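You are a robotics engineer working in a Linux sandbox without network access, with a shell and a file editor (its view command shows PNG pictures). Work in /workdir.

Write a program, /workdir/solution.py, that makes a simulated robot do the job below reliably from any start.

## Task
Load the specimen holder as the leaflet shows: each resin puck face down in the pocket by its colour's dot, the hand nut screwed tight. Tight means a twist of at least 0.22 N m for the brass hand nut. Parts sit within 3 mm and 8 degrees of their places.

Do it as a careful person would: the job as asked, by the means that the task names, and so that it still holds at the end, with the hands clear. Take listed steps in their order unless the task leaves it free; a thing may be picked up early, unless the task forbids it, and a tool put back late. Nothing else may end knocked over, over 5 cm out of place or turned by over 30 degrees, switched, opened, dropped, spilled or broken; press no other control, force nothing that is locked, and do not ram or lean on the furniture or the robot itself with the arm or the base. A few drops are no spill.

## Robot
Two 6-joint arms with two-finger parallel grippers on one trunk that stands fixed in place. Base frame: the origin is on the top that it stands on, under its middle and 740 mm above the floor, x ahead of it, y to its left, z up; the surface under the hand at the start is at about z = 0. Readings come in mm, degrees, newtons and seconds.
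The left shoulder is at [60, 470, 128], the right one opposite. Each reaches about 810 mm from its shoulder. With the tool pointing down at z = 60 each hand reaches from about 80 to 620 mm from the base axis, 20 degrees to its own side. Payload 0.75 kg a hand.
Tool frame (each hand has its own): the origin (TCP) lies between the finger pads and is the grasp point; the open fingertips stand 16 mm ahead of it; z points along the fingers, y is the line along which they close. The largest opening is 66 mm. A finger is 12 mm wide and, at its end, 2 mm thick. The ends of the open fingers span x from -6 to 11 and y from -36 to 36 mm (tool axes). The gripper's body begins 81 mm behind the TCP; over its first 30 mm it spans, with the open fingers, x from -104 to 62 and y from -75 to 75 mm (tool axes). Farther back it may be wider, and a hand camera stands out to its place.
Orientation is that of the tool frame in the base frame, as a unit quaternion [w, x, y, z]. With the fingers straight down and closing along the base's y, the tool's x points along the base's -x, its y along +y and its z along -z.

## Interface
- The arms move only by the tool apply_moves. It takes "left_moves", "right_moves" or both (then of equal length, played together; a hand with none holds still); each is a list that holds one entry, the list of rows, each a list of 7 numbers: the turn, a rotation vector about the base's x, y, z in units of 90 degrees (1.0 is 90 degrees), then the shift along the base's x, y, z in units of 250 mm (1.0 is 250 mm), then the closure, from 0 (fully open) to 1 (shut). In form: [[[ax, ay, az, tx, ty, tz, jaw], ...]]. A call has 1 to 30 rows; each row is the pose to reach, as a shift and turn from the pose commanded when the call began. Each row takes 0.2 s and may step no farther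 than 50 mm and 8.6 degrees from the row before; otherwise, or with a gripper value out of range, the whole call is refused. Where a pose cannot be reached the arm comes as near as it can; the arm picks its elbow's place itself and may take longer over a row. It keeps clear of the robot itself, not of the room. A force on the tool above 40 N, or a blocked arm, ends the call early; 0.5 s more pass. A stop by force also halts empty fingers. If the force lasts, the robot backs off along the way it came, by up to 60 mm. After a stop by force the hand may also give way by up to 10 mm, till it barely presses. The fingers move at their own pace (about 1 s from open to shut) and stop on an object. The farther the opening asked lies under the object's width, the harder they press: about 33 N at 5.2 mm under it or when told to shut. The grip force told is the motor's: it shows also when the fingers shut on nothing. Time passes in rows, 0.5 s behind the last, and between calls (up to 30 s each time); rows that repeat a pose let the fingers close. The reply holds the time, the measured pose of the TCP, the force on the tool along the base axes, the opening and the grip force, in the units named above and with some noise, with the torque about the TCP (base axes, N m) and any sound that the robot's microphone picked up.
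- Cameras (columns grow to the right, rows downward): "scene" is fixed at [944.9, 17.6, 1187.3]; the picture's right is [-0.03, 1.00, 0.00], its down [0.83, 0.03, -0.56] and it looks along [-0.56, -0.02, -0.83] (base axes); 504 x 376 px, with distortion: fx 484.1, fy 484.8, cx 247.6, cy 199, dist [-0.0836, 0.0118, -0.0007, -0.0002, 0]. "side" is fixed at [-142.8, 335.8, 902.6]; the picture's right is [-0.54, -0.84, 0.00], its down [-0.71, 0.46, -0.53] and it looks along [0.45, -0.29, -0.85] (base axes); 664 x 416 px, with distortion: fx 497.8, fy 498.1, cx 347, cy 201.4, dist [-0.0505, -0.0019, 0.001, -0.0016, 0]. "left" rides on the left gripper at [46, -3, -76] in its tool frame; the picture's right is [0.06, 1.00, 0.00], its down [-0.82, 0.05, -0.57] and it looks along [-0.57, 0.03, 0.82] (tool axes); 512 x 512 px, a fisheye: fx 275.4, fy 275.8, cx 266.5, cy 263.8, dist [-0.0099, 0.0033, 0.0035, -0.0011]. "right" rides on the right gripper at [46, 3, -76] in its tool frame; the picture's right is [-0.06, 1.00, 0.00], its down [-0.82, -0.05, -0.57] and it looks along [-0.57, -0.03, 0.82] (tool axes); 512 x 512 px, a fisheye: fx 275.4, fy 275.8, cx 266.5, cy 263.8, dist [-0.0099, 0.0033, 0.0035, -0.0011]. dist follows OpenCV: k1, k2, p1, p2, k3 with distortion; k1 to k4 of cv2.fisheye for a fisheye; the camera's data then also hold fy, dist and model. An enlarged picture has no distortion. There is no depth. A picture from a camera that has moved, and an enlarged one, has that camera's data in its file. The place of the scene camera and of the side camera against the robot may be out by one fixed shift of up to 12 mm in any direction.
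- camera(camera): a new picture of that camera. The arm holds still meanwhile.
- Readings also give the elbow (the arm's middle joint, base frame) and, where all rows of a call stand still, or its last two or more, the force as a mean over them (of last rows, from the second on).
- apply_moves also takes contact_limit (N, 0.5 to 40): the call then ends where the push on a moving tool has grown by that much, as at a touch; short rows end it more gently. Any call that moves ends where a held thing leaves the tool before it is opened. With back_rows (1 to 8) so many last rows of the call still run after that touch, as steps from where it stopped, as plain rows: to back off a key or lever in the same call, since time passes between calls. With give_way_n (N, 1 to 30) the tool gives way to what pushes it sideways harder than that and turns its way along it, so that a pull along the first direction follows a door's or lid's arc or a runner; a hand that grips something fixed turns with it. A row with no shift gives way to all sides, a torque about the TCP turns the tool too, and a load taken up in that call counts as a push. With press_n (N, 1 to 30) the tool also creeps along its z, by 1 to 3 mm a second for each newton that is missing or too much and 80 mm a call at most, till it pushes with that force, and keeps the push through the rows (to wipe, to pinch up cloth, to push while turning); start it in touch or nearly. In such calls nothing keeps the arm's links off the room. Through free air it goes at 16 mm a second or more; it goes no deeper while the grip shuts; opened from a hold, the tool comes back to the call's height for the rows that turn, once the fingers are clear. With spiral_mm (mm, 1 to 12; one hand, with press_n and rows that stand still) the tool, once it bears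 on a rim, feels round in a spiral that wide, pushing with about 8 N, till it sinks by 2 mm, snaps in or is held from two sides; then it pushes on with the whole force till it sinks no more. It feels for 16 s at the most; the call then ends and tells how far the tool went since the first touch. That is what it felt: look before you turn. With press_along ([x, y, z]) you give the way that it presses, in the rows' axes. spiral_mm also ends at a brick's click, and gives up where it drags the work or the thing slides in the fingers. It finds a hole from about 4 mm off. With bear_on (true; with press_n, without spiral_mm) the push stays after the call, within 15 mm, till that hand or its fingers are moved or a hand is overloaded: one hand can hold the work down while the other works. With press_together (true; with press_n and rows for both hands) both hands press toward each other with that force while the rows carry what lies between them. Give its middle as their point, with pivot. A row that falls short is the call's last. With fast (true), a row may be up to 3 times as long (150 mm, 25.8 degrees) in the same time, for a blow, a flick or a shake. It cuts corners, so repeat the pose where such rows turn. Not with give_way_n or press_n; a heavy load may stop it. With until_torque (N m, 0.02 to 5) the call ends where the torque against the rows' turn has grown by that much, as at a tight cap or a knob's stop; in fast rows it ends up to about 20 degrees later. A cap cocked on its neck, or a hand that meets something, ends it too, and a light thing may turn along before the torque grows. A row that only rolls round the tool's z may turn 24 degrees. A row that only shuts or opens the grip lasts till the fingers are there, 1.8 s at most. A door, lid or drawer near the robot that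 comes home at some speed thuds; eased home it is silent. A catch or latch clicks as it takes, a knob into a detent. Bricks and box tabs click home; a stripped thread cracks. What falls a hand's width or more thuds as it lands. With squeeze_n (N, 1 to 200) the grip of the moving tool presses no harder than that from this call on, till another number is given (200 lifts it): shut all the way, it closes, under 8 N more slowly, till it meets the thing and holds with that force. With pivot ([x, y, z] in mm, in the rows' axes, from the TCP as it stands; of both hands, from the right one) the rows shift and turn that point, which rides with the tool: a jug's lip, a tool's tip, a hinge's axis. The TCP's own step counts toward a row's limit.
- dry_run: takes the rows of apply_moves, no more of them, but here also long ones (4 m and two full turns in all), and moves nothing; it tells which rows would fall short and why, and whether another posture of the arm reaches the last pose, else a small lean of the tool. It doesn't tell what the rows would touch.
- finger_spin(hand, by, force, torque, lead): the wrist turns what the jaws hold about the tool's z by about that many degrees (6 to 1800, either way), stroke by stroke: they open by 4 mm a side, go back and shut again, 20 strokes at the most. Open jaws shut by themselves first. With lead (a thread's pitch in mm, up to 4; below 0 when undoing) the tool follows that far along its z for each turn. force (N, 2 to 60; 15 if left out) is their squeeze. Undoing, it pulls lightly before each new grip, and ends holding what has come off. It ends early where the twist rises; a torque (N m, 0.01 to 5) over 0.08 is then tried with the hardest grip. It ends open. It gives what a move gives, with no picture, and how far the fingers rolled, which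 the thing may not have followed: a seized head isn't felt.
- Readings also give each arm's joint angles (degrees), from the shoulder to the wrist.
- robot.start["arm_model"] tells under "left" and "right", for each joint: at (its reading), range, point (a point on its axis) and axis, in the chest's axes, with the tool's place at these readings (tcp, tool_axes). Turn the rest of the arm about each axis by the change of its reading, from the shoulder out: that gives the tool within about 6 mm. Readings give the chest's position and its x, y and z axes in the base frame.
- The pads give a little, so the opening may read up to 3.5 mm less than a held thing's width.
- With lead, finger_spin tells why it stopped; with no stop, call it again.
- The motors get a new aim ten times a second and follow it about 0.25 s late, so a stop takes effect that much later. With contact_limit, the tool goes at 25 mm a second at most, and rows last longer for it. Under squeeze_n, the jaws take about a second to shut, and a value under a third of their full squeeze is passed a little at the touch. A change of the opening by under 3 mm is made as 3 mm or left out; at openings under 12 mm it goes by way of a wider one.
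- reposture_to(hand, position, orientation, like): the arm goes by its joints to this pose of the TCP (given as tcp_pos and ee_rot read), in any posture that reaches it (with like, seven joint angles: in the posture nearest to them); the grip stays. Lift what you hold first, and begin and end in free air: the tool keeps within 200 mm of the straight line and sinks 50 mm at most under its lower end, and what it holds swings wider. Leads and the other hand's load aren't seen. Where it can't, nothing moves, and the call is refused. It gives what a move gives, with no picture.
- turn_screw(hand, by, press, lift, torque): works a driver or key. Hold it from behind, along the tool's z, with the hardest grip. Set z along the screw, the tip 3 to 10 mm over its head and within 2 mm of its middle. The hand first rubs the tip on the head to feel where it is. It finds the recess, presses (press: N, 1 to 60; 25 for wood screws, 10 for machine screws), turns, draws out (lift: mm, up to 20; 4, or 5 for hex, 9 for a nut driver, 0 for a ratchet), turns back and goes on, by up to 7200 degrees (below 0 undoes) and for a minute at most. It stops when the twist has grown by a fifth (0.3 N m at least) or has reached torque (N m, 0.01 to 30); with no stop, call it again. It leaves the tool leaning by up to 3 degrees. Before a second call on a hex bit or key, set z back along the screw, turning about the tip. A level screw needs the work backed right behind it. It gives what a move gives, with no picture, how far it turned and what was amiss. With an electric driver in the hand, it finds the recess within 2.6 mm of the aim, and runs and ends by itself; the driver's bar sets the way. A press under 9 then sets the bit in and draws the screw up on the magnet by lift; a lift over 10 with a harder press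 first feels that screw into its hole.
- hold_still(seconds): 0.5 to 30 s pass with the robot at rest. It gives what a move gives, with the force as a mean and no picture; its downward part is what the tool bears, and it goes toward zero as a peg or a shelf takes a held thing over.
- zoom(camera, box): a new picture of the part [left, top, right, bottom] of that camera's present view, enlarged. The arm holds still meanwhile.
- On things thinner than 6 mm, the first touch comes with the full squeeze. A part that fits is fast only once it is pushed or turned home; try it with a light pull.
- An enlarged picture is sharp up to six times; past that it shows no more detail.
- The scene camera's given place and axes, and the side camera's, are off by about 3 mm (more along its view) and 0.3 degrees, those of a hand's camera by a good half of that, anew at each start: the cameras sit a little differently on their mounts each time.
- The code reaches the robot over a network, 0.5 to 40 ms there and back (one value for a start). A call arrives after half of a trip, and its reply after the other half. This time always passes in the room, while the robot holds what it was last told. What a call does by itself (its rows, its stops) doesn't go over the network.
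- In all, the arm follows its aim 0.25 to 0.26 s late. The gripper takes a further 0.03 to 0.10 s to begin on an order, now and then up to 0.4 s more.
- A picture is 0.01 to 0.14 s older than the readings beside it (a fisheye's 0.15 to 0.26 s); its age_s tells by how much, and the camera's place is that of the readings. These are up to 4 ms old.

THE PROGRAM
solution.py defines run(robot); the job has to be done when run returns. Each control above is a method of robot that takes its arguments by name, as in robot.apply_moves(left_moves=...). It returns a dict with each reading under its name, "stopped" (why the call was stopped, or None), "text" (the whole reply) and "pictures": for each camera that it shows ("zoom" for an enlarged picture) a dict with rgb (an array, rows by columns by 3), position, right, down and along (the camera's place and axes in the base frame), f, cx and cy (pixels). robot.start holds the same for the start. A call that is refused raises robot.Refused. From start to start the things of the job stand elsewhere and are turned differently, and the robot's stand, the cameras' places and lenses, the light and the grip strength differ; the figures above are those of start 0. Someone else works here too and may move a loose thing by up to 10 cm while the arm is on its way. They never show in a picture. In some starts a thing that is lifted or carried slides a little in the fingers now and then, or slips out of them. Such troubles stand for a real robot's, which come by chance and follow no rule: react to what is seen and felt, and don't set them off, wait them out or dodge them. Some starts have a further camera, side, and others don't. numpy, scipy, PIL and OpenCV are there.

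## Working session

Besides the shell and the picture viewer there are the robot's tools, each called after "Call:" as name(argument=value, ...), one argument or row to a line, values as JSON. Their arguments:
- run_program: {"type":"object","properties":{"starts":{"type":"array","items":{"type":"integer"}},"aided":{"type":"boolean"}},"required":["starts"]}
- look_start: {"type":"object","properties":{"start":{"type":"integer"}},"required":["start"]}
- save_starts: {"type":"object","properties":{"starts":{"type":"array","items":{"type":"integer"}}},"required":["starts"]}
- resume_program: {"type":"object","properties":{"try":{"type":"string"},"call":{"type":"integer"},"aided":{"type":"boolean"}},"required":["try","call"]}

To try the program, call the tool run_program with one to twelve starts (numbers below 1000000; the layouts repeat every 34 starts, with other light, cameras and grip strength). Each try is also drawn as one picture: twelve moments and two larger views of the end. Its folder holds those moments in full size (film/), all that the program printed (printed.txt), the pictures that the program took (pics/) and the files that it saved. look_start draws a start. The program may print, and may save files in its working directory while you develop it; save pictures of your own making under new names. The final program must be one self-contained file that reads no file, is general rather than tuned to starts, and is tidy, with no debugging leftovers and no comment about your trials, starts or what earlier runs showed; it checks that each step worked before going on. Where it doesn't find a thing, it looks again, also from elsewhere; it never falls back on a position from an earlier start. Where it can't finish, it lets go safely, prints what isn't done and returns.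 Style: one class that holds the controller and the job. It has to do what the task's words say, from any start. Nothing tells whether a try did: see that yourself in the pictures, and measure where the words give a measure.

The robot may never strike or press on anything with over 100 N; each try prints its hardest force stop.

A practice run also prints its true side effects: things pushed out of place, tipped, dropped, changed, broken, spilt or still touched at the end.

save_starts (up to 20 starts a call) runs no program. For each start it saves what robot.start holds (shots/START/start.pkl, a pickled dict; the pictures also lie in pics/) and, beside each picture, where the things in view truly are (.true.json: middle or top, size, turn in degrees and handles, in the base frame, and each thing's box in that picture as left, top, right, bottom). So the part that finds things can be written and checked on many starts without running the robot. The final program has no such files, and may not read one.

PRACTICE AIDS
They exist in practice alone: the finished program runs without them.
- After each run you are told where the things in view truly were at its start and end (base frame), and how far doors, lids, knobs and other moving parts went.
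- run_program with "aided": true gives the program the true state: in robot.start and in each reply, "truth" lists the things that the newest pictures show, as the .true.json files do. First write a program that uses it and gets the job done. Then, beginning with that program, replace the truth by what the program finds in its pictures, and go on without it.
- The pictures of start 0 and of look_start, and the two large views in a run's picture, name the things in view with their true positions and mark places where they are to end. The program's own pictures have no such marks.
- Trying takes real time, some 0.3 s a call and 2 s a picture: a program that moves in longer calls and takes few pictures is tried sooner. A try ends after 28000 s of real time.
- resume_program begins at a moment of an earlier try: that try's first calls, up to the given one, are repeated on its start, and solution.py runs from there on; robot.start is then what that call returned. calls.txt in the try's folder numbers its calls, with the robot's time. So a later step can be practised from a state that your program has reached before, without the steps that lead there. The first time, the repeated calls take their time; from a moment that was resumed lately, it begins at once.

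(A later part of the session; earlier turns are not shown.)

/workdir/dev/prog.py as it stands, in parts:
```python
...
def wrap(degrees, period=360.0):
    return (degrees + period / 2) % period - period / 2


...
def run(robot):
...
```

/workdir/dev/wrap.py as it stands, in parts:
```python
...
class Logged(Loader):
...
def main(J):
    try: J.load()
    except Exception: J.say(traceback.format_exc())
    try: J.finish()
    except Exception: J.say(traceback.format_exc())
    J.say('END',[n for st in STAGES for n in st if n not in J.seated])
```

```bash
cd /workdir; python3 tools/build.py; cat tools/build.py; cat > tools/mkdev.py <<'E'
import subprocess,sys
subprocess.run([sys.executable,'/workdir/tools/build.py'],check=True)
p=open('/workdir/dev/prog.py').read(); w=open('/workdir/dev/wrap.py').read().split('\n')
head=w[0]+'\n'
w='\n'.join(['import sys,pickle,time,traceback,copy']+w[3:])
open('/workdir/solution.py','w').write(head+p+'\n'+w+'\ndef run(robot):\n    main(Logged(robot, 4500))\n')
E
python3 tools/mkdev.py; python3 -c "
import solution; print('ok')"; head -30 solution.py; cat src/g_plan.py
```

```text
import glob
open('/workdir/dev/prog.py','w').write(''.join(open(f).read() for f in sorted(glob.glob('/workdir/src/*.py'))))
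ok
import os; os.environ['OMP_NUM_THREADS']='1'; os.environ['OPENBLAS_NUM_THREADS']='1'
"""Load the specimen holder: pocket disc, six pucks, three pins, pressure plate, hand nut.

The hand cameras first survey the bench, which also calibrates both arms against the large
parts. Each part is then looked at closely, stood upright if need be, gripped, measured in the
fingers, lowered into its place and checked. Lengths are in mm and angles in degrees; poses are
4 x 4 matrices in the base frame, and twists are (x, y, z, turn x, turn y, turn z).
"""
from collections import Counter
from contextlib import suppress
from functools import lru_cache
from itertools import product
from types import SimpleNamespace as Record

import cv2
import numpy as np
from numpy.linalg import inv, norm
from scipy.ndimage import gaussian_filter1d
from scipy.optimize import least_squares, linear_sum_assignment
from scipy.spatial import ConvexHull
from scipy.spatial.transform import Rotation


# ------------------------------------------------------------------ poses

def shift(x=0.0, y=0.0, z=0.0):
    x, y, z = np.broadcast_arrays(x, y, z)
    pose = np.tile(np.eye(4), x.shape + (1, 1))
    pose[..., :3, 3] = np.stack([x, y, z], -1)
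    return pose

    # -------------------------------------------------------------- planning

    def goals(self, name):
        """The poses in which a part counts as loaded."""
        kind, disc = kind_of(name), self.things["disc"].pose
        if kind == "disc":
            return (self.things["base"].pose @ shift(z=BASE_TOP))[None]
        if kind == "puck":
            return (disc @ shift(*POCKETS[self.pockets[name]]))[None]
        if kind == "plate":
            return disc @ shift(z=PUCK_HEIGHT) @ turn("z", np.array([0, 120, 240]))
        if kind == "nut":
            return (disc @ shift(z=PUCK_HEIGHT + PLATE_HEIGHT))[None]
        holes = disc @ shift(*PIN_HOLES.T, DISC_TOP - SPIGOT)
        others = [self.things[pin].pose[:3, 3] for pin in PINS if pin in self.seated and pin != name]
        return np.array([hole for hole in holes if all(norm(hole[:3, 3] - other) > 20 for other in others)])

    def turned_goals(self, name):
        goals = self.goals(name)
        return goals if name in LARGE else (goals[:, None] @ AROUND).reshape(-1, 4, 4)

    def grips(self, name, final):
        """Tool poses in a part's frame, each with its cost, cheapest first."""
        kind = self.things[name].kind
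        way = HANDLING[kind]
        limit = way.lean if final or name in LARGE else 180
        leans = [lean for lean in range(-limit, limit + 1, 5) if lean % 10 == 0 or name not in LARGE]
        found = [(0.3 * rank + 0.4 * (depth - 10) + final * (lean / 20) ** 2,
                  about @ shift(z=height) @ turn("y", -lean) @ DOWN @ shift(-4, 0, -depth))
                 for (rank, height), depth, lean, about in product(
                     enumerate(way.heights), (10, 12.5, 14.5) if kind == "pin" else (10, 12.5), leans,
                     AROUND if name in LARGE else AROUND[:1])]
        return sorted(found, key=lambda grip: grip[0])

    def stance(self, hand, name, tools, hover, but=(), extra=0.0, bound=200.0):
        """The cheapest of the tool poses that the arm can come down to, with the opening for it."""
        cost = extra + (lean_of(tools) / 35) ** 2
        index = np.flatnonzero((lean_of(tools) < 62) & (cost < bound))
        if not len(index):
            return None
        low, high = self.joints_for(hand, shift(z=np.array([[0], [hover]])) @ tools[index])
        cost = cost[index] + np.maximum(strain(hand, low), strain(hand, high))
        cost[abs(low - high).max(1) > 40] = np.inf
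        order = np.argsort(cost)[:min(24, (cost < bound).sum())]
        if not len(order):
            return None
        openings = HANDLING[self.things[name].kind].width + 2 * GAPS
        costs = cost[order] + [self.crowding(hand, tools[index[order]], opening, but) for opening in openings]
        gap, best = np.unravel_index(np.argmin(costs), costs.shape)
        if costs[gap, best] >= bound:
            return None
        chosen = index[order[best]]
        return Record(index=chosen, tool=tools[chosen], opening=openings[gap], cost=costs[gap, best])

    def hover_over(self, name):
        """How far above its goal a part hangs clear of the whole holder."""
        foot = self.goals(name)[0][2, 3] - self.things["base"].pose[2, 3]
        return STUD_TOP + (24 if name in LARGE else 18) - foot

    def best_move(self, name, final, places, hover, extra=0.0):
        """The cheapest way for one hand to take a part to one of the places."""
        pose = self.things[name].pose
        if name not in LARGE:
            pose = spun_like(pose, turn("z", bearing(pose[:3, 2])) @ turn("y", tilt_of(pose)))
        picks = pose[None] if name in LARGE else pose @ AROUND
        best, bound = None, 200.0
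        for (cost, grip), hand in product(self.grips(name, final), HANDS):
            if cost >= bound:
                break
            pick = self.stance(hand, name, picks @ grip, HOVER, bound=bound - cost)
            place = pick and self.stance(hand, name, places @ grip, hover, [name], extra, bound - cost - pick.cost)
            if place:
                bound = cost + pick.cost + place.cost
                best = Record(hand=hand, pick=pick, place=place, final=final, cost=bound)
        return best

    def spots(self, name):
        """A few free places on the table or a board, each with its cost."""
        thing = self.things[name]
        grid = np.vstack([level_grid((160, -460), (460, 461), z, 20).reshape(-1, 3) for z in (0, BOARD_TOP)])
        radius = thing.form.solids[0].radius
        free = self.room(grid + [0, 0, 45], [name, *HANDS]) > 44.5
        free &= self.room(grid[:, None] + rim(radius + 25, 25)[::4], [name, *HANDS]).min(1) > 24.5
        free &= (grid[:, 2] == 0) | (self.room(grid[:, None] + rim(radius + 12, -3)[::4], [name]).max(1) < 0)
        grid = grid[free]
        reach = np.array([norm(grid[:, :2] - SHOULDER[hand][:2], axis=1) for hand in HANDS])
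        onward = np.array([norm(self.goals(name)[0][:2, 3] - SHOULDER[hand][:2]) for hand in HANDS])
        cost = (abs(reach - 380) / 100 + 8 * ramp(reach, 480, 560) + 10 * ramp(onward, 550, 640)[:, None]).min(0)
        cost += norm(grid - thing.pose[:3, 3], axis=1) / 200 + 4 * ramp(grid[:, 0], 240, 160)
        found = []
        for index in np.argsort(cost):
            if len(found) < 6 and all(norm(grid[index] - spot) > 85 for spot, _ in found):
                found.append((grid[index], cost[index]))
        return found

    def rests(self, name):
        """Poses to set a part down in, each with its cost: the nearer to upright, the cheaper."""
        thing = self.things[name]
        slants = [side * slant for slant in HANDLING[thing.kind].slants for side in (1, -1)[:1 + bool(slant % 180)]]
        rests = [(shift(*spot) @ AROUND @ resting(thing.form, slant), cost + abs(slant) * (0.1 if abs(slant) < 45 else 0.7))
                 for (spot, cost), slant in product(self.spots(name), slants)]
        rests += [((arm.source @ AROUND), 0.0) for arm in self.arms.values() if arm.held == name and name in LARGE]
        if not rests:
            raise Setback("there is no free place to set it down")
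        return np.concatenate([poses for poses, _ in rests]), np.repeat([cost for _, cost in rests], len(AROUND))

    def plan(self, name):
        """Take a part straight to its goal if one hand can, else set it down better.

        A nut on its edge is always laid flat first, where it shows plainly which side is up.
        """
        on_edge = name == "nut" and tilt_of(self.things[name].pose) > 70
        move = not on_edge and self.best_move(name, True, self.turned_goals(name), self.hover_over(name))
        if not move:
            places, costs = self.rests(name)
            move = self.best_move(name, False, places, HOVER, costs)
        if not move:
            raise Setback("neither hand can get at it")
        return move
```

Call:
run_program(
  starts=[0,1,2,6,7,9,10,11,22,29,32,33],
)

```text
start 0: the program ran to its end; ended at 1365 s after 938 calls; force stops 0; side effects: none; picture: runs/017_start0/film.png
truly, at the start (base frame, mm): levelling plate middle [309.0, -21.0, 38.0], turned -85.0 degrees; silver pocket disc middle [360.0, 185.0, 30.0], turned -95.0 degrees; brass drive pin middle [430.0, 344.0, 20.0], turned 151.0 degrees; brass drive pin middle [371.0, 296.0, 29.0], turned -95.0 degrees; brass drive pin middle [290.0, 344.0, 20.0], turned -115.0 degrees; red resin puck middle [239.0, -264.0, 30.0], turned -87.0 degrees; yellow resin puck middle [208.0, 70.0, 12.0], turned 106.0 degrees; green resin puck middle [221.0, 323.0, 30.0], turned -81.0 degrees; blue resin puck middle [236.0, -196.0, 30.0], turned -87.0 degrees; black resin puck middle [226.0, 238.0, 30.0], turned -151.0 degrees; white resin puck middle [242.0, -332.0, 30.0], turned -87.0 degrees; blue pressure plate middle [367.0, -230.0, 28.0], turned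 -87.0 degrees; brass hand nut middle [306.0, -353.0, 26.0], turned -76.0 degrees; grey specimen holder board middle [324.0, 212.0, 9.0], turned -95.0 degrees; beige specimen holder board middle [331.0, -260.0, 9.0], turned -87.0 degrees; specimen holder leaflet middle [592.0, -14.0, 133.0], turned -88.0 degrees
truly, at the end (base frame, mm): levelling plate middle [309.0, -22.0, 38.0], turned -86.0 degrees; silver pocket disc middle [309.0, -21.0, 24.0], turned -85.0 degrees; brass drive pin middle [245.0, -26.0, 33.0], turned 80.0 degrees; brass drive pin middle [345.0, -74.0, 33.0], turned -119.0 degrees; brass drive pin middle [336.0, 37.0, 33.0], turned -141.0 degrees; red resin puck middle [313.0, -73.0, 24.0], turned -83.0 degrees; yellow resin puck middle [355.0, -43.0, 24.0], turned -51.0 degrees; green resin puck middle [352.0, 8.0, 24.0], turned -106.0 degrees; blue resin puck middle [305.0, 30.0, 24.0], turned -82.0 degrees; black resin puck middle [262.0, 1.0, 24.0], turned -162.0 degrees; white resin puck middle [266.0, -51.0, 24.0], turned -68.0 degrees; blue pressure plate middle [309.0, -21.0, 46.0], turned -86.0 degrees; brass hand nut middle [309.0, -22.0, 64.0], turned -71.0 degrees; beige specimen holder board middle [331.0, -260.0, 9.0], turned -87.0 degrees; grey specimen holder board middle [324.0, 212.0, 9.0], turned -95.0 degrees; yellow polishing cloth middle [101.0, -733.0, 19.0], its own corners [[45.0, -735.0, 1.0], [100.0, -815.0, 1.0], [151.0, -812.0, 5.0], [90.0, -594.0, 1.0]], 27% lying open
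disc: it does not sit in the fingers as it should
disc: it does not sit in the fingers as it should
disc: it does not sit in the fingers as it should
black puck: it does not go in
The holder is loaded and the nut is tight.

start 1: the program ran to its end; ended at 1037 s after 705 calls; force stops 0; side effects: none; picture: runs/017_start1/film.png
truly, at the start (base frame, mm): levelling plate middle [305.0, -10.0, 38.0], turned -90.0 degrees; silver pocket disc middle [379.0, 191.0, 30.0], turned 4.0 degrees; brass drive pin middle [356.0, 343.0, 20.0], turned 33.0 degrees; brass drive pin middle [375.0, 312.0, 29.0], turned -90.0 degrees; brass drive pin middle [320.0, 312.0, 29.0], turned -90.0 degrees; red resin puck middle [243.0, -256.0, 30.0], turned -97.0 degrees; yellow resin puck middle [243.0, 157.0, 30.0], turned -90.0 degrees; green resin puck middle [209.0, 353.0, 12.0], turned 77.0 degrees; blue resin puck middle [257.0, -115.0, 15.0], turned -6.0 degrees; black resin puck middle [251.0, 244.0, 30.0], turned -45.0 degrees; white resin puck middle [236.0, -344.0, 30.0], turned 30.0 degrees; blue pressure plate middle [375.0, -245.0, 28.0], turned -97.0 degrees; brass hand nut middle [330.0, -389.0, 17.0], turned -36.0 degrees; grey specimen holder board middle [335.0, 225.0, 9.0], turned -90.0 degrees; beige specimen holder board middle [334.0, -268.0, 9.0], turned -97.0 degrees; specimen holder leaflet middle [600.0, 4.0, 133.0], turned -90.0 degrees
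truly, at the end (base frame, mm): levelling plate middle [305.0, -10.0, 38.0], turned -90.0 degrees; silver pocket disc middle [305.0, -10.0, 24.0], turned -89.0 degrees; brass drive pin middle [337.0, 45.0, 33.0], turned 62.0 degrees; brass drive pin middle [241.0, -11.0, 33.0], turned -134.0 degrees; brass drive pin middle [338.0, -65.0, 33.0], turned -120.0 degrees; red resin puck middle [305.0, -62.0, 24.0], turned -83.0 degrees; yellow resin puck middle [350.0, -36.0, 24.0], turned -91.0 degrees; green resin puck middle [350.0, 16.0, 24.0], turned -178.0 degrees; blue resin puck middle [305.0, 42.0, 24.0], turned -4.0 degrees; black resin puck middle [260.0, 15.0, 24.0], turned -60.0 degrees; white resin puck middle [260.0, -36.0, 24.0], turned 60.0 degrees; blue pressure plate middle [305.0, -10.0, 46.0], turned -90.0 degrees; brass hand nut middle [305.0, -10.0, 64.0], turned 62.0 degrees; beige specimen holder board middle [334.0, -268.0, 9.0], turned -97.0 degrees; grey specimen holder board middle [335.0, 225.0, 9.0], turned -90.0 degrees; yellow polishing cloth middle [101.0, -733.0, 19.0], its own corners [[45.0, -735.0, 1.0], [100.0, -815.0, 1.0], [151.0, -812.0, 5.0], [90.0, -594.0, 1.0]], 27% lying open
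The holder is loaded and the nut is tight.

start 2: the program ran to its end; ended at 925 s after 634 calls; force stops 0; side effects: none; picture: runs/017_start2/film.png
truly, at the start (base frame, mm): levelling plate middle [291.0, -52.0, 38.0], turned -90.0 degrees; silver pocket disc middle [373.0, 151.0, 30.0], turned -90.0 degrees; brass drive pin middle [430.0, 262.0, 29.0], turned -90.0 degrees; brass drive pin middle [375.0, 262.0, 29.0], turned -90.0 degrees; brass drive pin middle [318.0, 294.0, 20.0], turned -143.0 degrees; red resin puck middle [232.0, -309.0, 30.0], turned 101.0 degrees; yellow resin puck middle [243.0, 107.0, 30.0], turned -90.0 degrees; green resin puck middle [182.0, 293.0, 12.0], turned -161.0 degrees; blue resin puck middle [248.0, -254.0, 30.0], turned -94.0 degrees; black resin puck middle [243.0, 175.0, 30.0], turned -90.0 degrees; white resin puck middle [248.0, -416.0, 30.0], turned 83.0 degrees; blue pressure plate middle [374.0, -303.0, 28.0], turned -94.0 degrees; brass hand nut middle [352.0, -423.0, 26.0], turned 130.0 degrees; grey specimen holder board middle [335.0, 175.0, 9.0], turned -90.0 degrees; specimen holder leaflet middle [583.0, -60.0, 133.0], turned -90.0 degrees; beige specimen holder board middle [334.0, -328.0, 9.0], turned -94.0 degrees
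truly, at the end (base frame, mm): levelling plate middle [291.0, -52.0, 38.0], turned -90.0 degrees; silver pocket disc middle [291.0, -52.0, 24.0], turned -90.0 degrees; brass drive pin middle [323.0, 3.0, 33.0], turned -120.0 degrees; brass drive pin middle [323.0, -108.0, 33.0], turned -90.0 degrees; brass drive pin middle [227.0, -52.0, 33.0], turned -8.0 degrees; red resin puck middle [290.0, -104.0, 24.0], turned 117.0 degrees; yellow resin puck middle [336.0, -79.0, 24.0], turned -74.0 degrees; green resin puck middle [336.0, -26.0, 24.0], turned -26.0 degrees; blue resin puck middle [291.0, 0.0, 24.0], turned -79.0 degrees; black resin puck middle [246.0, -26.0, 24.0], turned -150.0 degrees; white resin puck middle [246.0, -78.0, 24.0], turned 127.0 degrees; blue pressure plate middle [291.0, -52.0, 46.0], turned -90.0 degrees; brass hand nut middle [291.0, -52.0, 64.0], turned 143.0 degrees; beige specimen holder board middle [334.0, -328.0, 9.0], turned -94.0 degrees; grey specimen holder board middle [335.0, 175.0, 9.0], turned -90.0 degrees; yellow polishing cloth middle [100.0, -783.0, 19.0], its own corners [[45.0, -785.0, 1.0], [100.0, -865.0, 1.0], [151.0, -862.0, 5.0], [89.0, -644.0, 1.0]], 27% lying open
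The holder is loaded and the nut is tight.

start 6: the program ran to its end; ended at 1425 s after 950 calls; force stops 3, the hardest at 40 N; side effects: none; picture: runs/017_start6/film.png
truly, at the start (base frame, mm): levelling plate middle [307.0, -29.0, 38.0], turned -88.0 degrees; silver pocket disc middle [354.0, 171.0, 30.0], turned -89.0 degrees; brass drive pin middle [410.0, 301.0, 29.0], turned -83.0 degrees; brass drive pin middle [434.0, 345.0, 20.0], turned 179.0 degrees; brass drive pin middle [288.0, 335.0, 6.0], turned 7.0 degrees; red resin puck middle [246.0, -249.0, 30.0], turned -92.0 degrees; yellow resin puck middle [244.0, 124.0, 30.0], turned -83.0 degrees; green resin puck middle [233.0, 363.0, 12.0], turned -49.0 degrees; blue resin puck middle [249.0, -181.0, 30.0], turned -92.0 degrees; black resin puck middle [235.0, 192.0, 30.0], turned -83.0 degrees; white resin puck middle [237.0, -322.0, 30.0], turned -83.0 degrees; blue pressure plate middle [377.0, -226.0, 28.0], turned -92.0 degrees; brass hand nut middle [358.0, -374.0, 17.0], turned -169.0 degrees; grey specimen holder board middle [327.0, 203.0, 9.0], turned -83.0 degrees; beige specimen holder board middle [338.0, -252.0, 9.0], turned -92.0 degrees; specimen holder leaflet middle [587.0, 1.0, 133.0], turned -92.0 degrees
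truly, at the end (base frame, mm): levelling plate middle [307.0, -29.0, 38.0], turned -88.0 degrees; silver pocket disc middle [307.0, -29.0, 24.0], turned -87.0 degrees; brass drive pin middle [243.0, -32.0, 33.0], turned -169.0 degrees; brass drive pin middle [337.0, 27.0, 33.0], turned 138.0 degrees; brass drive pin middle [342.0, -83.0, 33.0], turned -173.0 degrees; red resin puck middle [310.0, -81.0, 24.0], turned -89.0 degrees; yellow resin puck middle [354.0, -53.0, 24.0], turned -79.0 degrees; green resin puck middle [351.0, -1.0, 24.0], turned 60.0 degrees; blue resin puck middle [305.0, 22.0, 24.0], turned -73.0 degrees; black resin puck middle [261.0, -6.0, 24.0], turned -94.0 degrees; white resin puck middle [264.0, -57.0, 24.0], turned -50.0 degrees; blue pressure plate middle [308.0, -29.0, 46.0], turned -88.0 degrees; brass hand nut middle [307.0, -29.0, 64.0], turned -71.0 degrees; beige specimen holder board middle [338.0, -252.0, 9.0], turned -92.0 degrees; grey specimen holder board middle [327.0, 203.0, 9.0], turned -83.0 degrees; yellow polishing cloth middle [101.0, -733.0, 19.0], its own corners [[45.0, -735.0, 1.0], [100.0, -815.0, 1.0], [151.0, -812.0, 5.0], [90.0, -594.0, 1.0]], 27% lying open
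disc: it does not sit in the fingers as it should
disc: the left hand stopped: stopped in row 5 (left hand): the force on the tool passed its limit at 40 N (the readings are from after the stop); the commanded pose is now the measured one
disc: it does not sit in the fingers as it should
disc: the left hand stopped: stopped in row 4 (left hand): the force on the tool passed its limit at 40 N (the readings are from after the stop); the commanded pose is now the measured one
disc: it does not sit in the fingers as it should
disc: the left hand stopped: stopped in row 4 (left hand): the force on the tool passed its limit at 40 N (the readings are from after the stop); the commanded pose is now the measured one
disc: it does not sit in the fingers as it should
The holder is loaded and the nut is tight.

start 7: the program ran to its end; ended at 1039 s after 709 calls; force stops 0; side effects: none; picture: runs/017_start7/film.png
truly, at the start (base frame, mm): levelling plate middle [313.0, -9.0, 38.0], turned 175.0 degrees; silver pocket disc middle [373.0, 201.0, 30.0], turned -90.0 degrees; brass drive pin middle [284.0, 346.0, 20.0], turned -108.0 degrees; brass drive pin middle [311.0, 363.0, 6.0], turned 180.0 degrees; brass drive pin middle [320.0, 312.0, 29.0], turned -90.0 degrees; red resin puck middle [266.0, -266.0, 30.0], turned -69.0 degrees; yellow resin puck middle [243.0, 157.0, 30.0], turned -90.0 degrees; green resin puck middle [191.0, 292.0, 18.0], turned -74.0 degrees; blue resin puck middle [258.0, -181.0, 30.0], turned 154.0 degrees; black resin puck middle [258.0, 209.0, 30.0], turned 52.0 degrees; white resin puck middle [215.0, -347.0, 30.0], turned -54.0 degrees; blue pressure plate middle [372.0, -217.0, 28.0], turned -89.0 degrees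; brass hand nut middle [422.0, -329.0, 26.0], turned -89.0 degrees; grey specimen holder board middle [335.0, 225.0, 9.0], turned -90.0 degrees; beige specimen holder board middle [335.0, -246.0, 9.0], turned -89.0 degrees; specimen holder leaflet middle [591.0, 63.0, 133.0], turned -87.0 degrees
truly, at the end (base frame, mm): levelling plate middle [313.0, -9.0, 38.0], turned 175.0 degrees; silver pocket disc middle [314.0, -9.0, 24.0], turned 175.0 degrees; brass drive pin middle [256.0, -35.0, 33.0], turned -128.0 degrees; brass drive pin middle [320.0, 55.0, 33.0], turned -20.0 degrees; brass drive pin middle [366.0, -46.0, 33.0], turned -110.0 degrees; red resin puck middle [262.0, -4.0, 24.0], turned -75.0 degrees; yellow resin puck middle [284.0, -51.0, 24.0], turned -110.0 degrees; green resin puck middle [335.0, -56.0, 24.0], turned 46.0 degrees; blue resin puck middle [366.0, -14.0, 24.0], turned 134.0 degrees; black resin puck middle [344.0, 33.0, 24.0], turned 13.0 degrees; white resin puck middle [292.0, 39.0, 24.0], turned -164.0 degrees; blue pressure plate middle [314.0, -9.0, 46.0], turned -65.0 degrees; brass hand nut middle [313.0, -9.0, 64.0], turned -82.0 degrees; beige specimen holder board middle [335.0, -246.0, 9.0], turned -89.0 degrees; grey specimen holder board middle [335.0, 225.0, 9.0], turned -90.0 degrees; yellow polishing cloth middle [100.0, -733.0, 19.0], its own corners [[45.0, -735.0, 1.0], [100.0, -815.0, 1.0], [151.0, -812.0, 5.0], [89.0, -594.0, 1.0]], 27% lying open
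black puck: it is no longer where it was
The holder is loaded and the nut is tight.

start 9: the program ran to its end; ended at 1007 s after 689 calls; force stops 0; side effects: none; picture: runs/017_start9/film.png
truly, at the start (base frame, mm): levelling plate middle [253.0, -1.0, 38.0], turned -3.0 degrees; silver pocket disc middle [379.0, 183.0, 30.0], turned -2.0 degrees; brass drive pin middle [387.0, 343.0, 20.0], turned 120.0 degrees; brass drive pin middle [375.0, 312.0, 29.0], turned -90.0 degrees; brass drive pin middle [320.0, 312.0, 29.0], turned -90.0 degrees; red resin puck middle [264.0, -265.0, 30.0], turned -164.0 degrees; yellow resin puck middle [237.0, 136.0, 30.0], turned -111.0 degrees; green resin puck middle [222.0, 319.0, 30.0], turned -59.0 degrees; blue resin puck middle [243.0, -199.0, 30.0], turned -90.0 degrees; black resin puck middle [237.0, 217.0, 30.0], turned -4.0 degrees; white resin puck middle [242.0, -335.0, 30.0], turned -90.0 degrees; blue pressure plate middle [372.0, -240.0, 28.0], turned -90.0 degrees; brass hand nut middle [366.0, -398.0, 17.0], turned -156.0 degrees; grey specimen holder board middle [335.0, 225.0, 9.0], turned -90.0 degrees; beige specimen holder board middle [334.0, -268.0, 9.0], turned -90.0 degrees; specimen holder leaflet middle [587.0, -19.0, 133.0], turned -92.0 degrees
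truly, at the end (base frame, mm): levelling plate middle [253.0, -1.0, 38.0], turned -3.0 degrees; silver pocket disc middle [253.0, -1.0, 24.0], turned -2.0 degrees; brass drive pin middle [310.0, 28.0, 33.0], turned 148.0 degrees; brass drive pin middle [199.0, 33.0, 33.0], turned -77.0 degrees; brass drive pin middle [251.0, -65.0, 33.0], turned -124.0 degrees; red resin puck middle [305.0, -4.0, 24.0], turned -151.0 degrees; yellow resin puck middle [281.0, 43.0, 24.0], turned -130.0 degrees; green resin puck middle [229.0, 45.0, 24.0], turned -91.0 degrees; blue resin puck middle [202.0, 1.0, 24.0], turned -137.0 degrees; black resin puck middle [226.0, -45.0, 24.0], turned -66.0 degrees; white resin puck middle [278.0, -47.0, 24.0], turned -33.0 degrees; blue pressure plate middle [253.0, -1.0, 46.0], turned -2.0 degrees; brass hand nut middle [253.0, -1.0, 64.0], turned 119.0 degrees; beige specimen holder board middle [334.0, -268.0, 9.0], turned -90.0 degrees; grey specimen holder board middle [335.0, 225.0, 9.0], turned -90.0 degrees; yellow polishing cloth middle [101.0, -733.0, 19.0], its own corners [[45.0, -735.0, 1.0], [100.0, -815.0, 1.0], [151.0, -812.0, 5.0], [90.0, -594.0, 1.0]], 27% lying open
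The holder is loaded and the nut is tight.

start 10: the program ran to its end; ended at 1041 s after 734 calls; force stops 0; side effects: none; picture: runs/017_start10/film.png
truly, at the start (base frame, mm): levelling plate middle [315.0, -55.0, 38.0], turned -88.0 degrees; silver pocket disc middle [373.0, 151.0, 30.0], turned -90.0 degrees; brass drive pin middle [430.0, 262.0, 29.0], turned -90.0 degrees; brass drive pin middle [424.0, 315.0, 20.0], turned -102.0 degrees; brass drive pin middle [284.0, 317.0, 6.0], turned -180.0 degrees; red resin puck middle [241.0, -289.0, 30.0], turned -178.0 degrees; yellow resin puck middle [243.0, 107.0, 30.0], turned -90.0 degrees; green resin puck middle [193.0, 294.0, 12.0], turned 88.0 degrees; blue resin puck middle [256.0, -176.0, 15.0], turned -1.0 degrees; black resin puck middle [243.0, 175.0, 30.0], turned -90.0 degrees; white resin puck middle [239.0, -372.0, 30.0], turned -90.0 degrees; blue pressure plate middle [368.0, -275.0, 28.0], turned -90.0 degrees; brass hand nut middle [435.0, -404.0, 26.0], turned -7.0 degrees; grey specimen holder board middle [335.0, 175.0, 9.0], turned -90.0 degrees; specimen holder leaflet middle [581.0, -128.0, 133.0], turned -88.0 degrees; beige specimen holder board middle [331.0, -303.0, 9.0], turned -90.0 degrees
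truly, at the end (base frame, mm): levelling plate middle [315.0, -55.0, 38.0], turned -88.0 degrees; silver pocket disc middle [314.0, -56.0, 24.0], turned -87.0 degrees; brass drive pin middle [250.0, -59.0, 33.0], turned -147.0 degrees; brass drive pin middle [349.0, -109.0, 33.0], turned -98.0 degrees; brass drive pin middle [343.0, 1.0, 33.0], turned -76.0 degrees; red resin puck middle [317.0, -108.0, 24.0], turned -159.0 degrees; yellow resin puck middle [361.0, -80.0, 24.0], turned -41.0 degrees; green resin puck middle [358.0, -28.0, 24.0], turned -134.0 degrees; blue resin puck middle [312.0, -4.0, 24.0], turned 37.0 degrees; black resin puck middle [268.0, -32.0, 24.0], turned -87.0 degrees; white resin puck middle [271.0, -84.0, 24.0], turned -57.0 degrees; blue pressure plate middle [315.0, -55.0, 46.0], turned -87.0 degrees; brass hand nut middle [315.0, -55.0, 64.0], turned 13.0 degrees; beige specimen holder board middle [331.0, -303.0, 9.0], turned -90.0 degrees; grey specimen holder board middle [335.0, 175.0, 9.0], turned -90.0 degrees; yellow polishing cloth middle [100.0, -783.0, 19.0], its own corners [[45.0, -785.0, 1.0], [100.0, -865.0, 1.0], [151.0, -862.0, 5.0], [89.0, -644.0, 1.0]], 27% lying open
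The holder is loaded and the nut is tight.

start 11: the program ran to its end; ended at 1291 s after 847 calls; force stops 0; side effects: none; picture: runs/017_start11/film.png
truly, at the start (base frame, mm): levelling plate middle [301.0, -17.0, 38.0], turned -97.0 degrees; silver pocket disc middle [373.0, 201.0, 30.0], turned -90.0 degrees; brass drive pin middle [430.0, 312.0, 29.0], turned -90.0 degrees; brass drive pin middle [468.0, 334.0, 20.0], turned -68.0 degrees; brass drive pin middle [275.0, 344.0, 20.0], turned 158.0 degrees; red resin puck middle [246.0, -256.0, 30.0], turned -121.0 degrees; yellow resin puck middle [188.0, 80.0, 15.0], turned 32.0 degrees; green resin puck middle [227.0, 354.0, 12.0], turned 60.0 degrees; blue resin puck middle [243.0, -205.0, 30.0], turned -88.0 degrees; black resin puck middle [260.0, 239.0, 30.0], turned -35.0 degrees; white resin puck middle [243.0, -360.0, 30.0], turned -127.0 degrees; blue pressure plate middle [374.0, -240.0, 28.0], turned -88.0 degrees; brass hand nut middle [374.0, -391.0, 17.0], turned 2.0 degrees; grey specimen holder board middle [335.0, 225.0, 9.0], turned -90.0 degrees; beige specimen holder board middle [338.0, -269.0, 9.0], turned -88.0 degrees; specimen holder leaflet middle [595.0, -135.0, 133.0], turned -89.0 degrees
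truly, at the end (base frame, mm): levelling plate middle [301.0, -17.0, 38.0], turned -97.0 degrees; silver pocket disc middle [302.0, -17.0, 24.0], turned -97.0 degrees; brass drive pin middle [326.0, -77.0, 33.0], turned -128.0 degrees; brass drive pin middle [341.0, 33.0, 33.0], turned -121.0 degrees; brass drive pin middle [238.0, -9.0, 33.0], turned -91.0 degrees; red resin puck middle [295.0, -68.0, 24.0], turned -101.0 degrees; yellow resin puck middle [343.0, -49.0, 24.0], turned -91.0 degrees; green resin puck middle [350.0, 2.0, 24.0], turned -68.0 degrees; blue resin puck middle [308.0, 34.0, 24.0], turned -81.0 degrees; black resin puck middle [260.0, 14.0, 24.0], turned -43.0 degrees; white resin puck middle [254.0, -37.0, 24.0], turned -114.0 degrees; blue pressure plate middle [301.0, -18.0, 46.0], turned -98.0 degrees; brass hand nut middle [301.0, -17.0, 64.0], turned 111.0 degrees; beige specimen holder board middle [338.0, -269.0, 9.0], turned -88.0 degrees; grey specimen holder board middle [335.0, 225.0, 9.0], turned -90.0 degrees; yellow polishing cloth middle [100.0, -733.0, 19.0], its own corners [[45.0, -735.0, 1.0], [100.0, -815.0, 1.0], [151.0, -812.0, 5.0], [89.0, -594.0, 1.0]], 27% lying open
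disc: the left hand stopped: stopped in row 7 (left hand): the held thing left the tool; the commanded pose is now the measured one
red puck: it is no longer where it was
The holder is loaded and the nut is tight.

start 22: the program ran to its end; ended at 1927 s after 1150 calls; force stops 0; side effects: none; picture: runs/017_start22/film.png
truly, at the start (base frame, mm): levelling plate middle [313.0, -19.0, 38.0], turned -95.0 degrees; silver pocket disc middle [382.0, 189.0, 30.0], turned 17.0 degrees; brass drive pin middle [465.0, 344.0, 20.0], turned 13.0 degrees; brass drive pin middle [375.0, 312.0, 29.0], turned -90.0 degrees; brass drive pin middle [320.0, 312.0, 29.0], turned -90.0 degrees; red resin puck middle [252.0, -283.0, 30.0], turned 139.0 degrees; yellow resin puck middle [208.0, 68.0, 15.0], turned 93.0 degrees; green resin puck middle [240.0, 319.0, 30.0], turned -20.0 degrees; blue resin puck middle [263.0, -186.0, 30.0], turned 82.0 degrees; black resin puck middle [243.0, 225.0, 30.0], turned -90.0 degrees; white resin puck middle [246.0, -340.0, 30.0], turned -90.0 degrees; blue pressure plate middle [387.0, -250.0, 28.0], turned -11.0 degrees; brass hand nut middle [403.0, -398.0, 18.0], turned 1.0 degrees; grey specimen holder board middle [335.0, 225.0, 9.0], turned -90.0 degrees; specimen holder leaflet middle [590.0, -10.0, 133.0], turned -90.0 degrees; beige specimen holder board middle [338.0, -273.0, 9.0], turned -90.0 degrees
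truly, at the end (base frame, mm): levelling plate middle [313.0, -19.0, 38.0], turned -95.0 degrees; silver pocket disc middle [313.0, -19.0, 24.0], turned -95.0 degrees; brass drive pin middle [351.0, 33.0, 33.0], turned -20.0 degrees; brass drive pin middle [249.0, -12.0, 33.0], turned -50.0 degrees; brass drive pin middle [340.0, -77.0, 33.0], turned -143.0 degrees; red resin puck middle [309.0, -71.0, 24.0], turned 164.0 degrees; yellow resin puck middle [356.0, -49.0, 24.0], turned -117.0 degrees; green resin puck middle [361.0, 3.0, 24.0], turned -55.0 degrees; blue resin puck middle [318.0, 33.0, 24.0], turned 92.0 degrees; black resin puck middle [271.0, 11.0, 24.0], turned -110.0 degrees; white resin puck middle [266.0, -41.0, 24.0], turned -64.0 degrees; blue pressure plate middle [313.0, -18.0, 46.0], turned 24.0 degrees; brass hand nut middle [313.0, -19.0, 64.0], turned 39.0 degrees; beige specimen holder board middle [338.0, -273.0, 9.0], turned -90.0 degrees; grey specimen holder board middle [335.0, 225.0, 9.0], turned -90.0 degrees; yellow polishing cloth middle [100.0, -733.0, 19.0], its own corners [[45.0, -735.0, 1.0], [100.0, -815.0, 1.0], [151.0, -812.0, 5.0], [89.0, -594.0, 1.0]], 27% lying open
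plate: the right hand stopped: stopped in row 7 (right hand): the held thing left the tool; the commanded pose is now the measured one
nut: the right hand stopped: stopped in row 7 (right hand): the held thing left the tool; the commanded pose is now the measured one
nut: the right hand stopped: right hand out of reach, approached as far as the arm can
nut: it is not to be seen
nut: it is not to be seen
nut: it is no longer where it was
nut: it is not to be seen
nut: it is not to be seen
nut: it is no longer where it was
Not done: nut

start 29: the program ran to its end; ended at 1161 s after 842 calls; force stops 0; side effects: none; picture: runs/017_start29/film.png
truly, at the start (base frame, mm): levelling plate middle [308.0, -11.0, 38.0], turned -87.0 degrees; silver pocket disc middle [377.0, 210.0, 30.0], turned -177.0 degrees; brass drive pin middle [282.0, 366.0, 6.0], turned -5.0 degrees; brass drive pin middle [459.0, 343.0, 29.0], turned 11.0 degrees; brass drive pin middle [331.0, 314.0, 29.0], turned -90.0 degrees; red resin puck middle [255.0, -246.0, 30.0], turned -90.0 degrees; yellow resin puck middle [247.0, 122.0, 30.0], turned 123.0 degrees; green resin puck middle [186.0, 304.0, 15.0], turned -81.0 degrees; blue resin puck middle [276.0, -174.0, 30.0], turned -121.0 degrees; black resin puck middle [254.0, 228.0, 30.0], turned -90.0 degrees; white resin puck middle [191.0, -342.0, 15.0], turned -90.0 degrees; blue pressure plate middle [385.0, -219.0, 28.0], turned -90.0 degrees; brass hand nut middle [347.0, -333.0, 26.0], turned 106.0 degrees; grey specimen holder board middle [346.0, 227.0, 9.0], turned -90.0 degrees; specimen holder leaflet middle [589.0, 37.0, 133.0], turned -90.0 degrees; beige specimen holder board middle [347.0,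 -247.0, 9.0], turned -90.0 degrees
truly, at the end (base frame, mm): levelling plate middle [308.0, -11.0, 38.0], turned -87.0 degrees; silver pocket disc middle [308.0, -11.0, 24.0], turned -86.0 degrees; brass drive pin middle [343.0, -64.0, 33.0], turned 146.0 degrees; brass drive pin middle [336.0, 46.0, 33.0], turned 149.0 degrees; brass drive pin middle [244.0, -15.0, 33.0], turned -145.0 degrees; red resin puck middle [311.0, -63.0, 24.0], turned -88.0 degrees; yellow resin puck middle [355.0, -35.0, 24.0], turned 143.0 degrees; green resin puck middle [351.0, 17.0, 24.0], turned 43.0 degrees; blue resin puck middle [305.0, 41.0, 24.0], turned -102.0 degrees; black resin puck middle [261.0, 12.0, 24.0], turned -102.0 degrees; white resin puck middle [264.0, -40.0, 24.0], turned -168.0 degrees; blue pressure plate middle [307.0, -11.0, 46.0], turned -87.0 degrees; brass hand nut middle [308.0, -11.0, 64.0], turned 107.0 degrees; beige specimen holder board middle [347.0, -247.0, 9.0], turned -90.0 degrees; grey specimen holder board middle [346.0, 227.0, 9.0], turned -90.0 degrees; yellow polishing cloth middle [100.0, -733.0, 19.0], its own corners [[45.0, -735.0, 1.0], [100.0, -815.0, 1.0], [151.0, -812.0, 5.0], [89.0, -594.0, 1.0]], 27% lying open
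The holder is loaded and the nut is tight.

start 32: the program ran to its end; ended at 660 s after 462 calls; force stops 0; side effects: sh green is still touched; picture: runs/017_start32/film.png
truly, at the start (base frame, mm): levelling plate middle [354.0, -17.0, 38.0], turned 178.0 degrees; silver pocket disc middle [373.0, 201.0, 30.0], turned -90.0 degrees; brass drive pin middle [316.0, 342.0, 20.0], turned -94.0 degrees; brass drive pin middle [320.0, 312.0, 29.0], turned 24.0 degrees; brass drive pin middle [469.0, 325.0, 20.0], turned 166.0 degrees; red resin puck middle [239.0, -263.0, 30.0], turned -91.0 degrees; yellow resin puck middle [243.0, 157.0, 30.0], turned -90.0 degrees; green resin puck middle [153.0, 327.0, 12.0], turned 29.0 degrees; blue resin puck middle [241.0, -195.0, 30.0], turned -91.0 degrees; black resin puck middle [243.0, 225.0, 30.0], turned -90.0 degrees; white resin puck middle [238.0, -331.0, 30.0], turned -91.0 degrees; blue pressure plate middle [370.0, -238.0, 28.0], turned -91.0 degrees; brass hand nut middle [471.0, -354.0, 18.0], turned -95.0 degrees; grey specimen holder board middle [335.0, 225.0, 9.0], turned -90.0 degrees; beige specimen holder board middle [331.0, -265.0, 9.0], turned -91.0 degrees; specimen holder leaflet middle [577.0, -44.0, 133.0], turned -90.0 degrees
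truly, at the end (base frame, mm): levelling plate middle [354.0, -17.0, 38.0], turned 178.0 degrees; silver pocket disc middle [354.0, -17.0, 24.0], turned 177.0 degrees; brass drive pin middle [316.0, 342.0, 20.0], turned -94.0 degrees; brass drive pin middle [320.0, 312.0, 29.0], turned 24.0 degrees; brass drive pin middle [469.0, 325.0, 20.0], turned 166.0 degrees; red resin puck middle [302.0, -15.0, 24.0], turned -108.0 degrees; yellow resin puck middle [326.0, -61.0, 24.0], turned -77.0 degrees; green resin puck middle [441.0, -463.0, 105.0], turned 126.0 degrees; blue resin puck middle [406.0, -20.0, 24.0], turned -124.0 degrees; black resin puck middle [383.0, 26.0, 24.0], turned -107.0 degrees; white resin puck middle [331.0, 30.0, 24.0], turned -48.0 degrees; blue pressure plate middle [370.0, -238.0, 28.0], turned -91.0 degrees; brass hand nut middle [471.0, -354.0, 18.0], turned -95.0 degrees; beige specimen holder board middle [331.0, -265.0, 9.0], turned -91.0 degrees; grey specimen holder board middle [335.0, 225.0, 9.0], turned -90.0 degrees; yellow polishing cloth middle [100.0, -733.0, 19.0], its own corners [[45.0, -735.0, 1.0], [100.0, -815.0, 1.0], [151.0, -812.0, 5.0], [89.0, -594.0, 1.0]], 27% lying open
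green puck: the hand cannot set it down
green puck: the hand cannot bring it over its place
green puck: the hand cannot bring it over its place
green puck: the hand cannot bring it over its place
green puck: the hand cannot bring it over its place
green puck: the hand cannot bring it over its place
green puck: the hand cannot bring it over its place
Not done: green puck, first pin, second pin, third pin, plate, nut

start 33: the program ran to its end; ended at 1225 s after 808 calls; force stops 0; side effects: none; picture: runs/017_start33/film.png
truly, at the start (base frame, mm): levelling plate middle [275.0, -10.0, 38.0], turned -180.0 degrees; silver pocket disc middle [373.0, 201.0, 30.0], turned -90.0 degrees; brass drive pin middle [455.0, 366.0, 6.0], turned -1.0 degrees; brass drive pin middle [309.0, 339.0, 29.0], turned 113.0 degrees; brass drive pin middle [320.0, 312.0, 29.0], turned -90.0 degrees; red resin puck middle [239.0, -239.0, 30.0], turned -88.0 degrees; yellow resin puck middle [254.0, 120.0, 30.0], turned -1.0 degrees; green resin puck middle [187.0, 286.0, 12.0], turned 180.0 degrees; blue resin puck middle [250.0, -181.0, 30.0], turned -157.0 degrees; black resin puck middle [255.0, 204.0, 30.0], turned -180.0 degrees; white resin puck middle [218.0, -332.0, 30.0], turned -164.0 degrees; blue pressure plate middle [368.0, -206.0, 28.0], turned -88.0 degrees; brass hand nut middle [495.0, -336.0, 8.0], turned 11.0 degrees; beige specimen holder board middle [331.0, -235.0, 9.0], turned -88.0 degrees; grey specimen holder board middle [335.0, 225.0, 9.0], turned -90.0 degrees; specimen holder leaflet middle [583.0, 117.0, 133.0], turned -89.0 degrees
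truly, at the end (base frame, mm): levelling plate middle [275.0, -10.0, 38.0], turned -180.0 degrees; silver pocket disc middle [276.0, -10.0, 24.0], turned -180.0 degrees; brass drive pin middle [331.0, -42.0, 33.0], turned -112.0 degrees; brass drive pin middle [275.0, 54.0, 33.0], turned -91.0 degrees; brass drive pin middle [220.0, -42.0, 33.0], turned -180.0 degrees; red resin puck middle [223.0, -11.0, 24.0], turned -118.0 degrees; yellow resin puck middle [250.0, -56.0, 24.0], turned -46.0 degrees; green resin puck middle [302.0, -56.0, 24.0], turned 105.0 degrees; blue resin puck middle [327.0, -11.0, 24.0], turned -171.0 degrees; black resin puck middle [302.0, 34.0, 24.0], turned 151.0 degrees; white resin puck middle [250.0, 34.0, 24.0], turned -116.0 degrees; blue pressure plate middle [275.0, -10.0, 46.0], turned -59.0 degrees; brass hand nut middle [275.0, -10.0, 64.0], turned 149.0 degrees; beige specimen holder board middle [331.0, -235.0, 9.0], turned -88.0 degrees; grey specimen holder board middle [335.0, 225.0, 9.0], turned -90.0 degrees; yellow polishing cloth middle [100.0, -733.0, 19.0], its own corners [[45.0, -735.0, 1.0], [100.0, -815.0, 1.0], [151.0, -812.0, 5.0], [89.0, -594.0, 1.0]], 27% lying open
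truly, parts that move: lot scanner power button slides from 0 (shut) to 3 (open) mm: -0 at the start, -0 to -0 on the way, -0 at the end
white puck: it is no longer where it was
The holder is loaded and the nut is tight.
```

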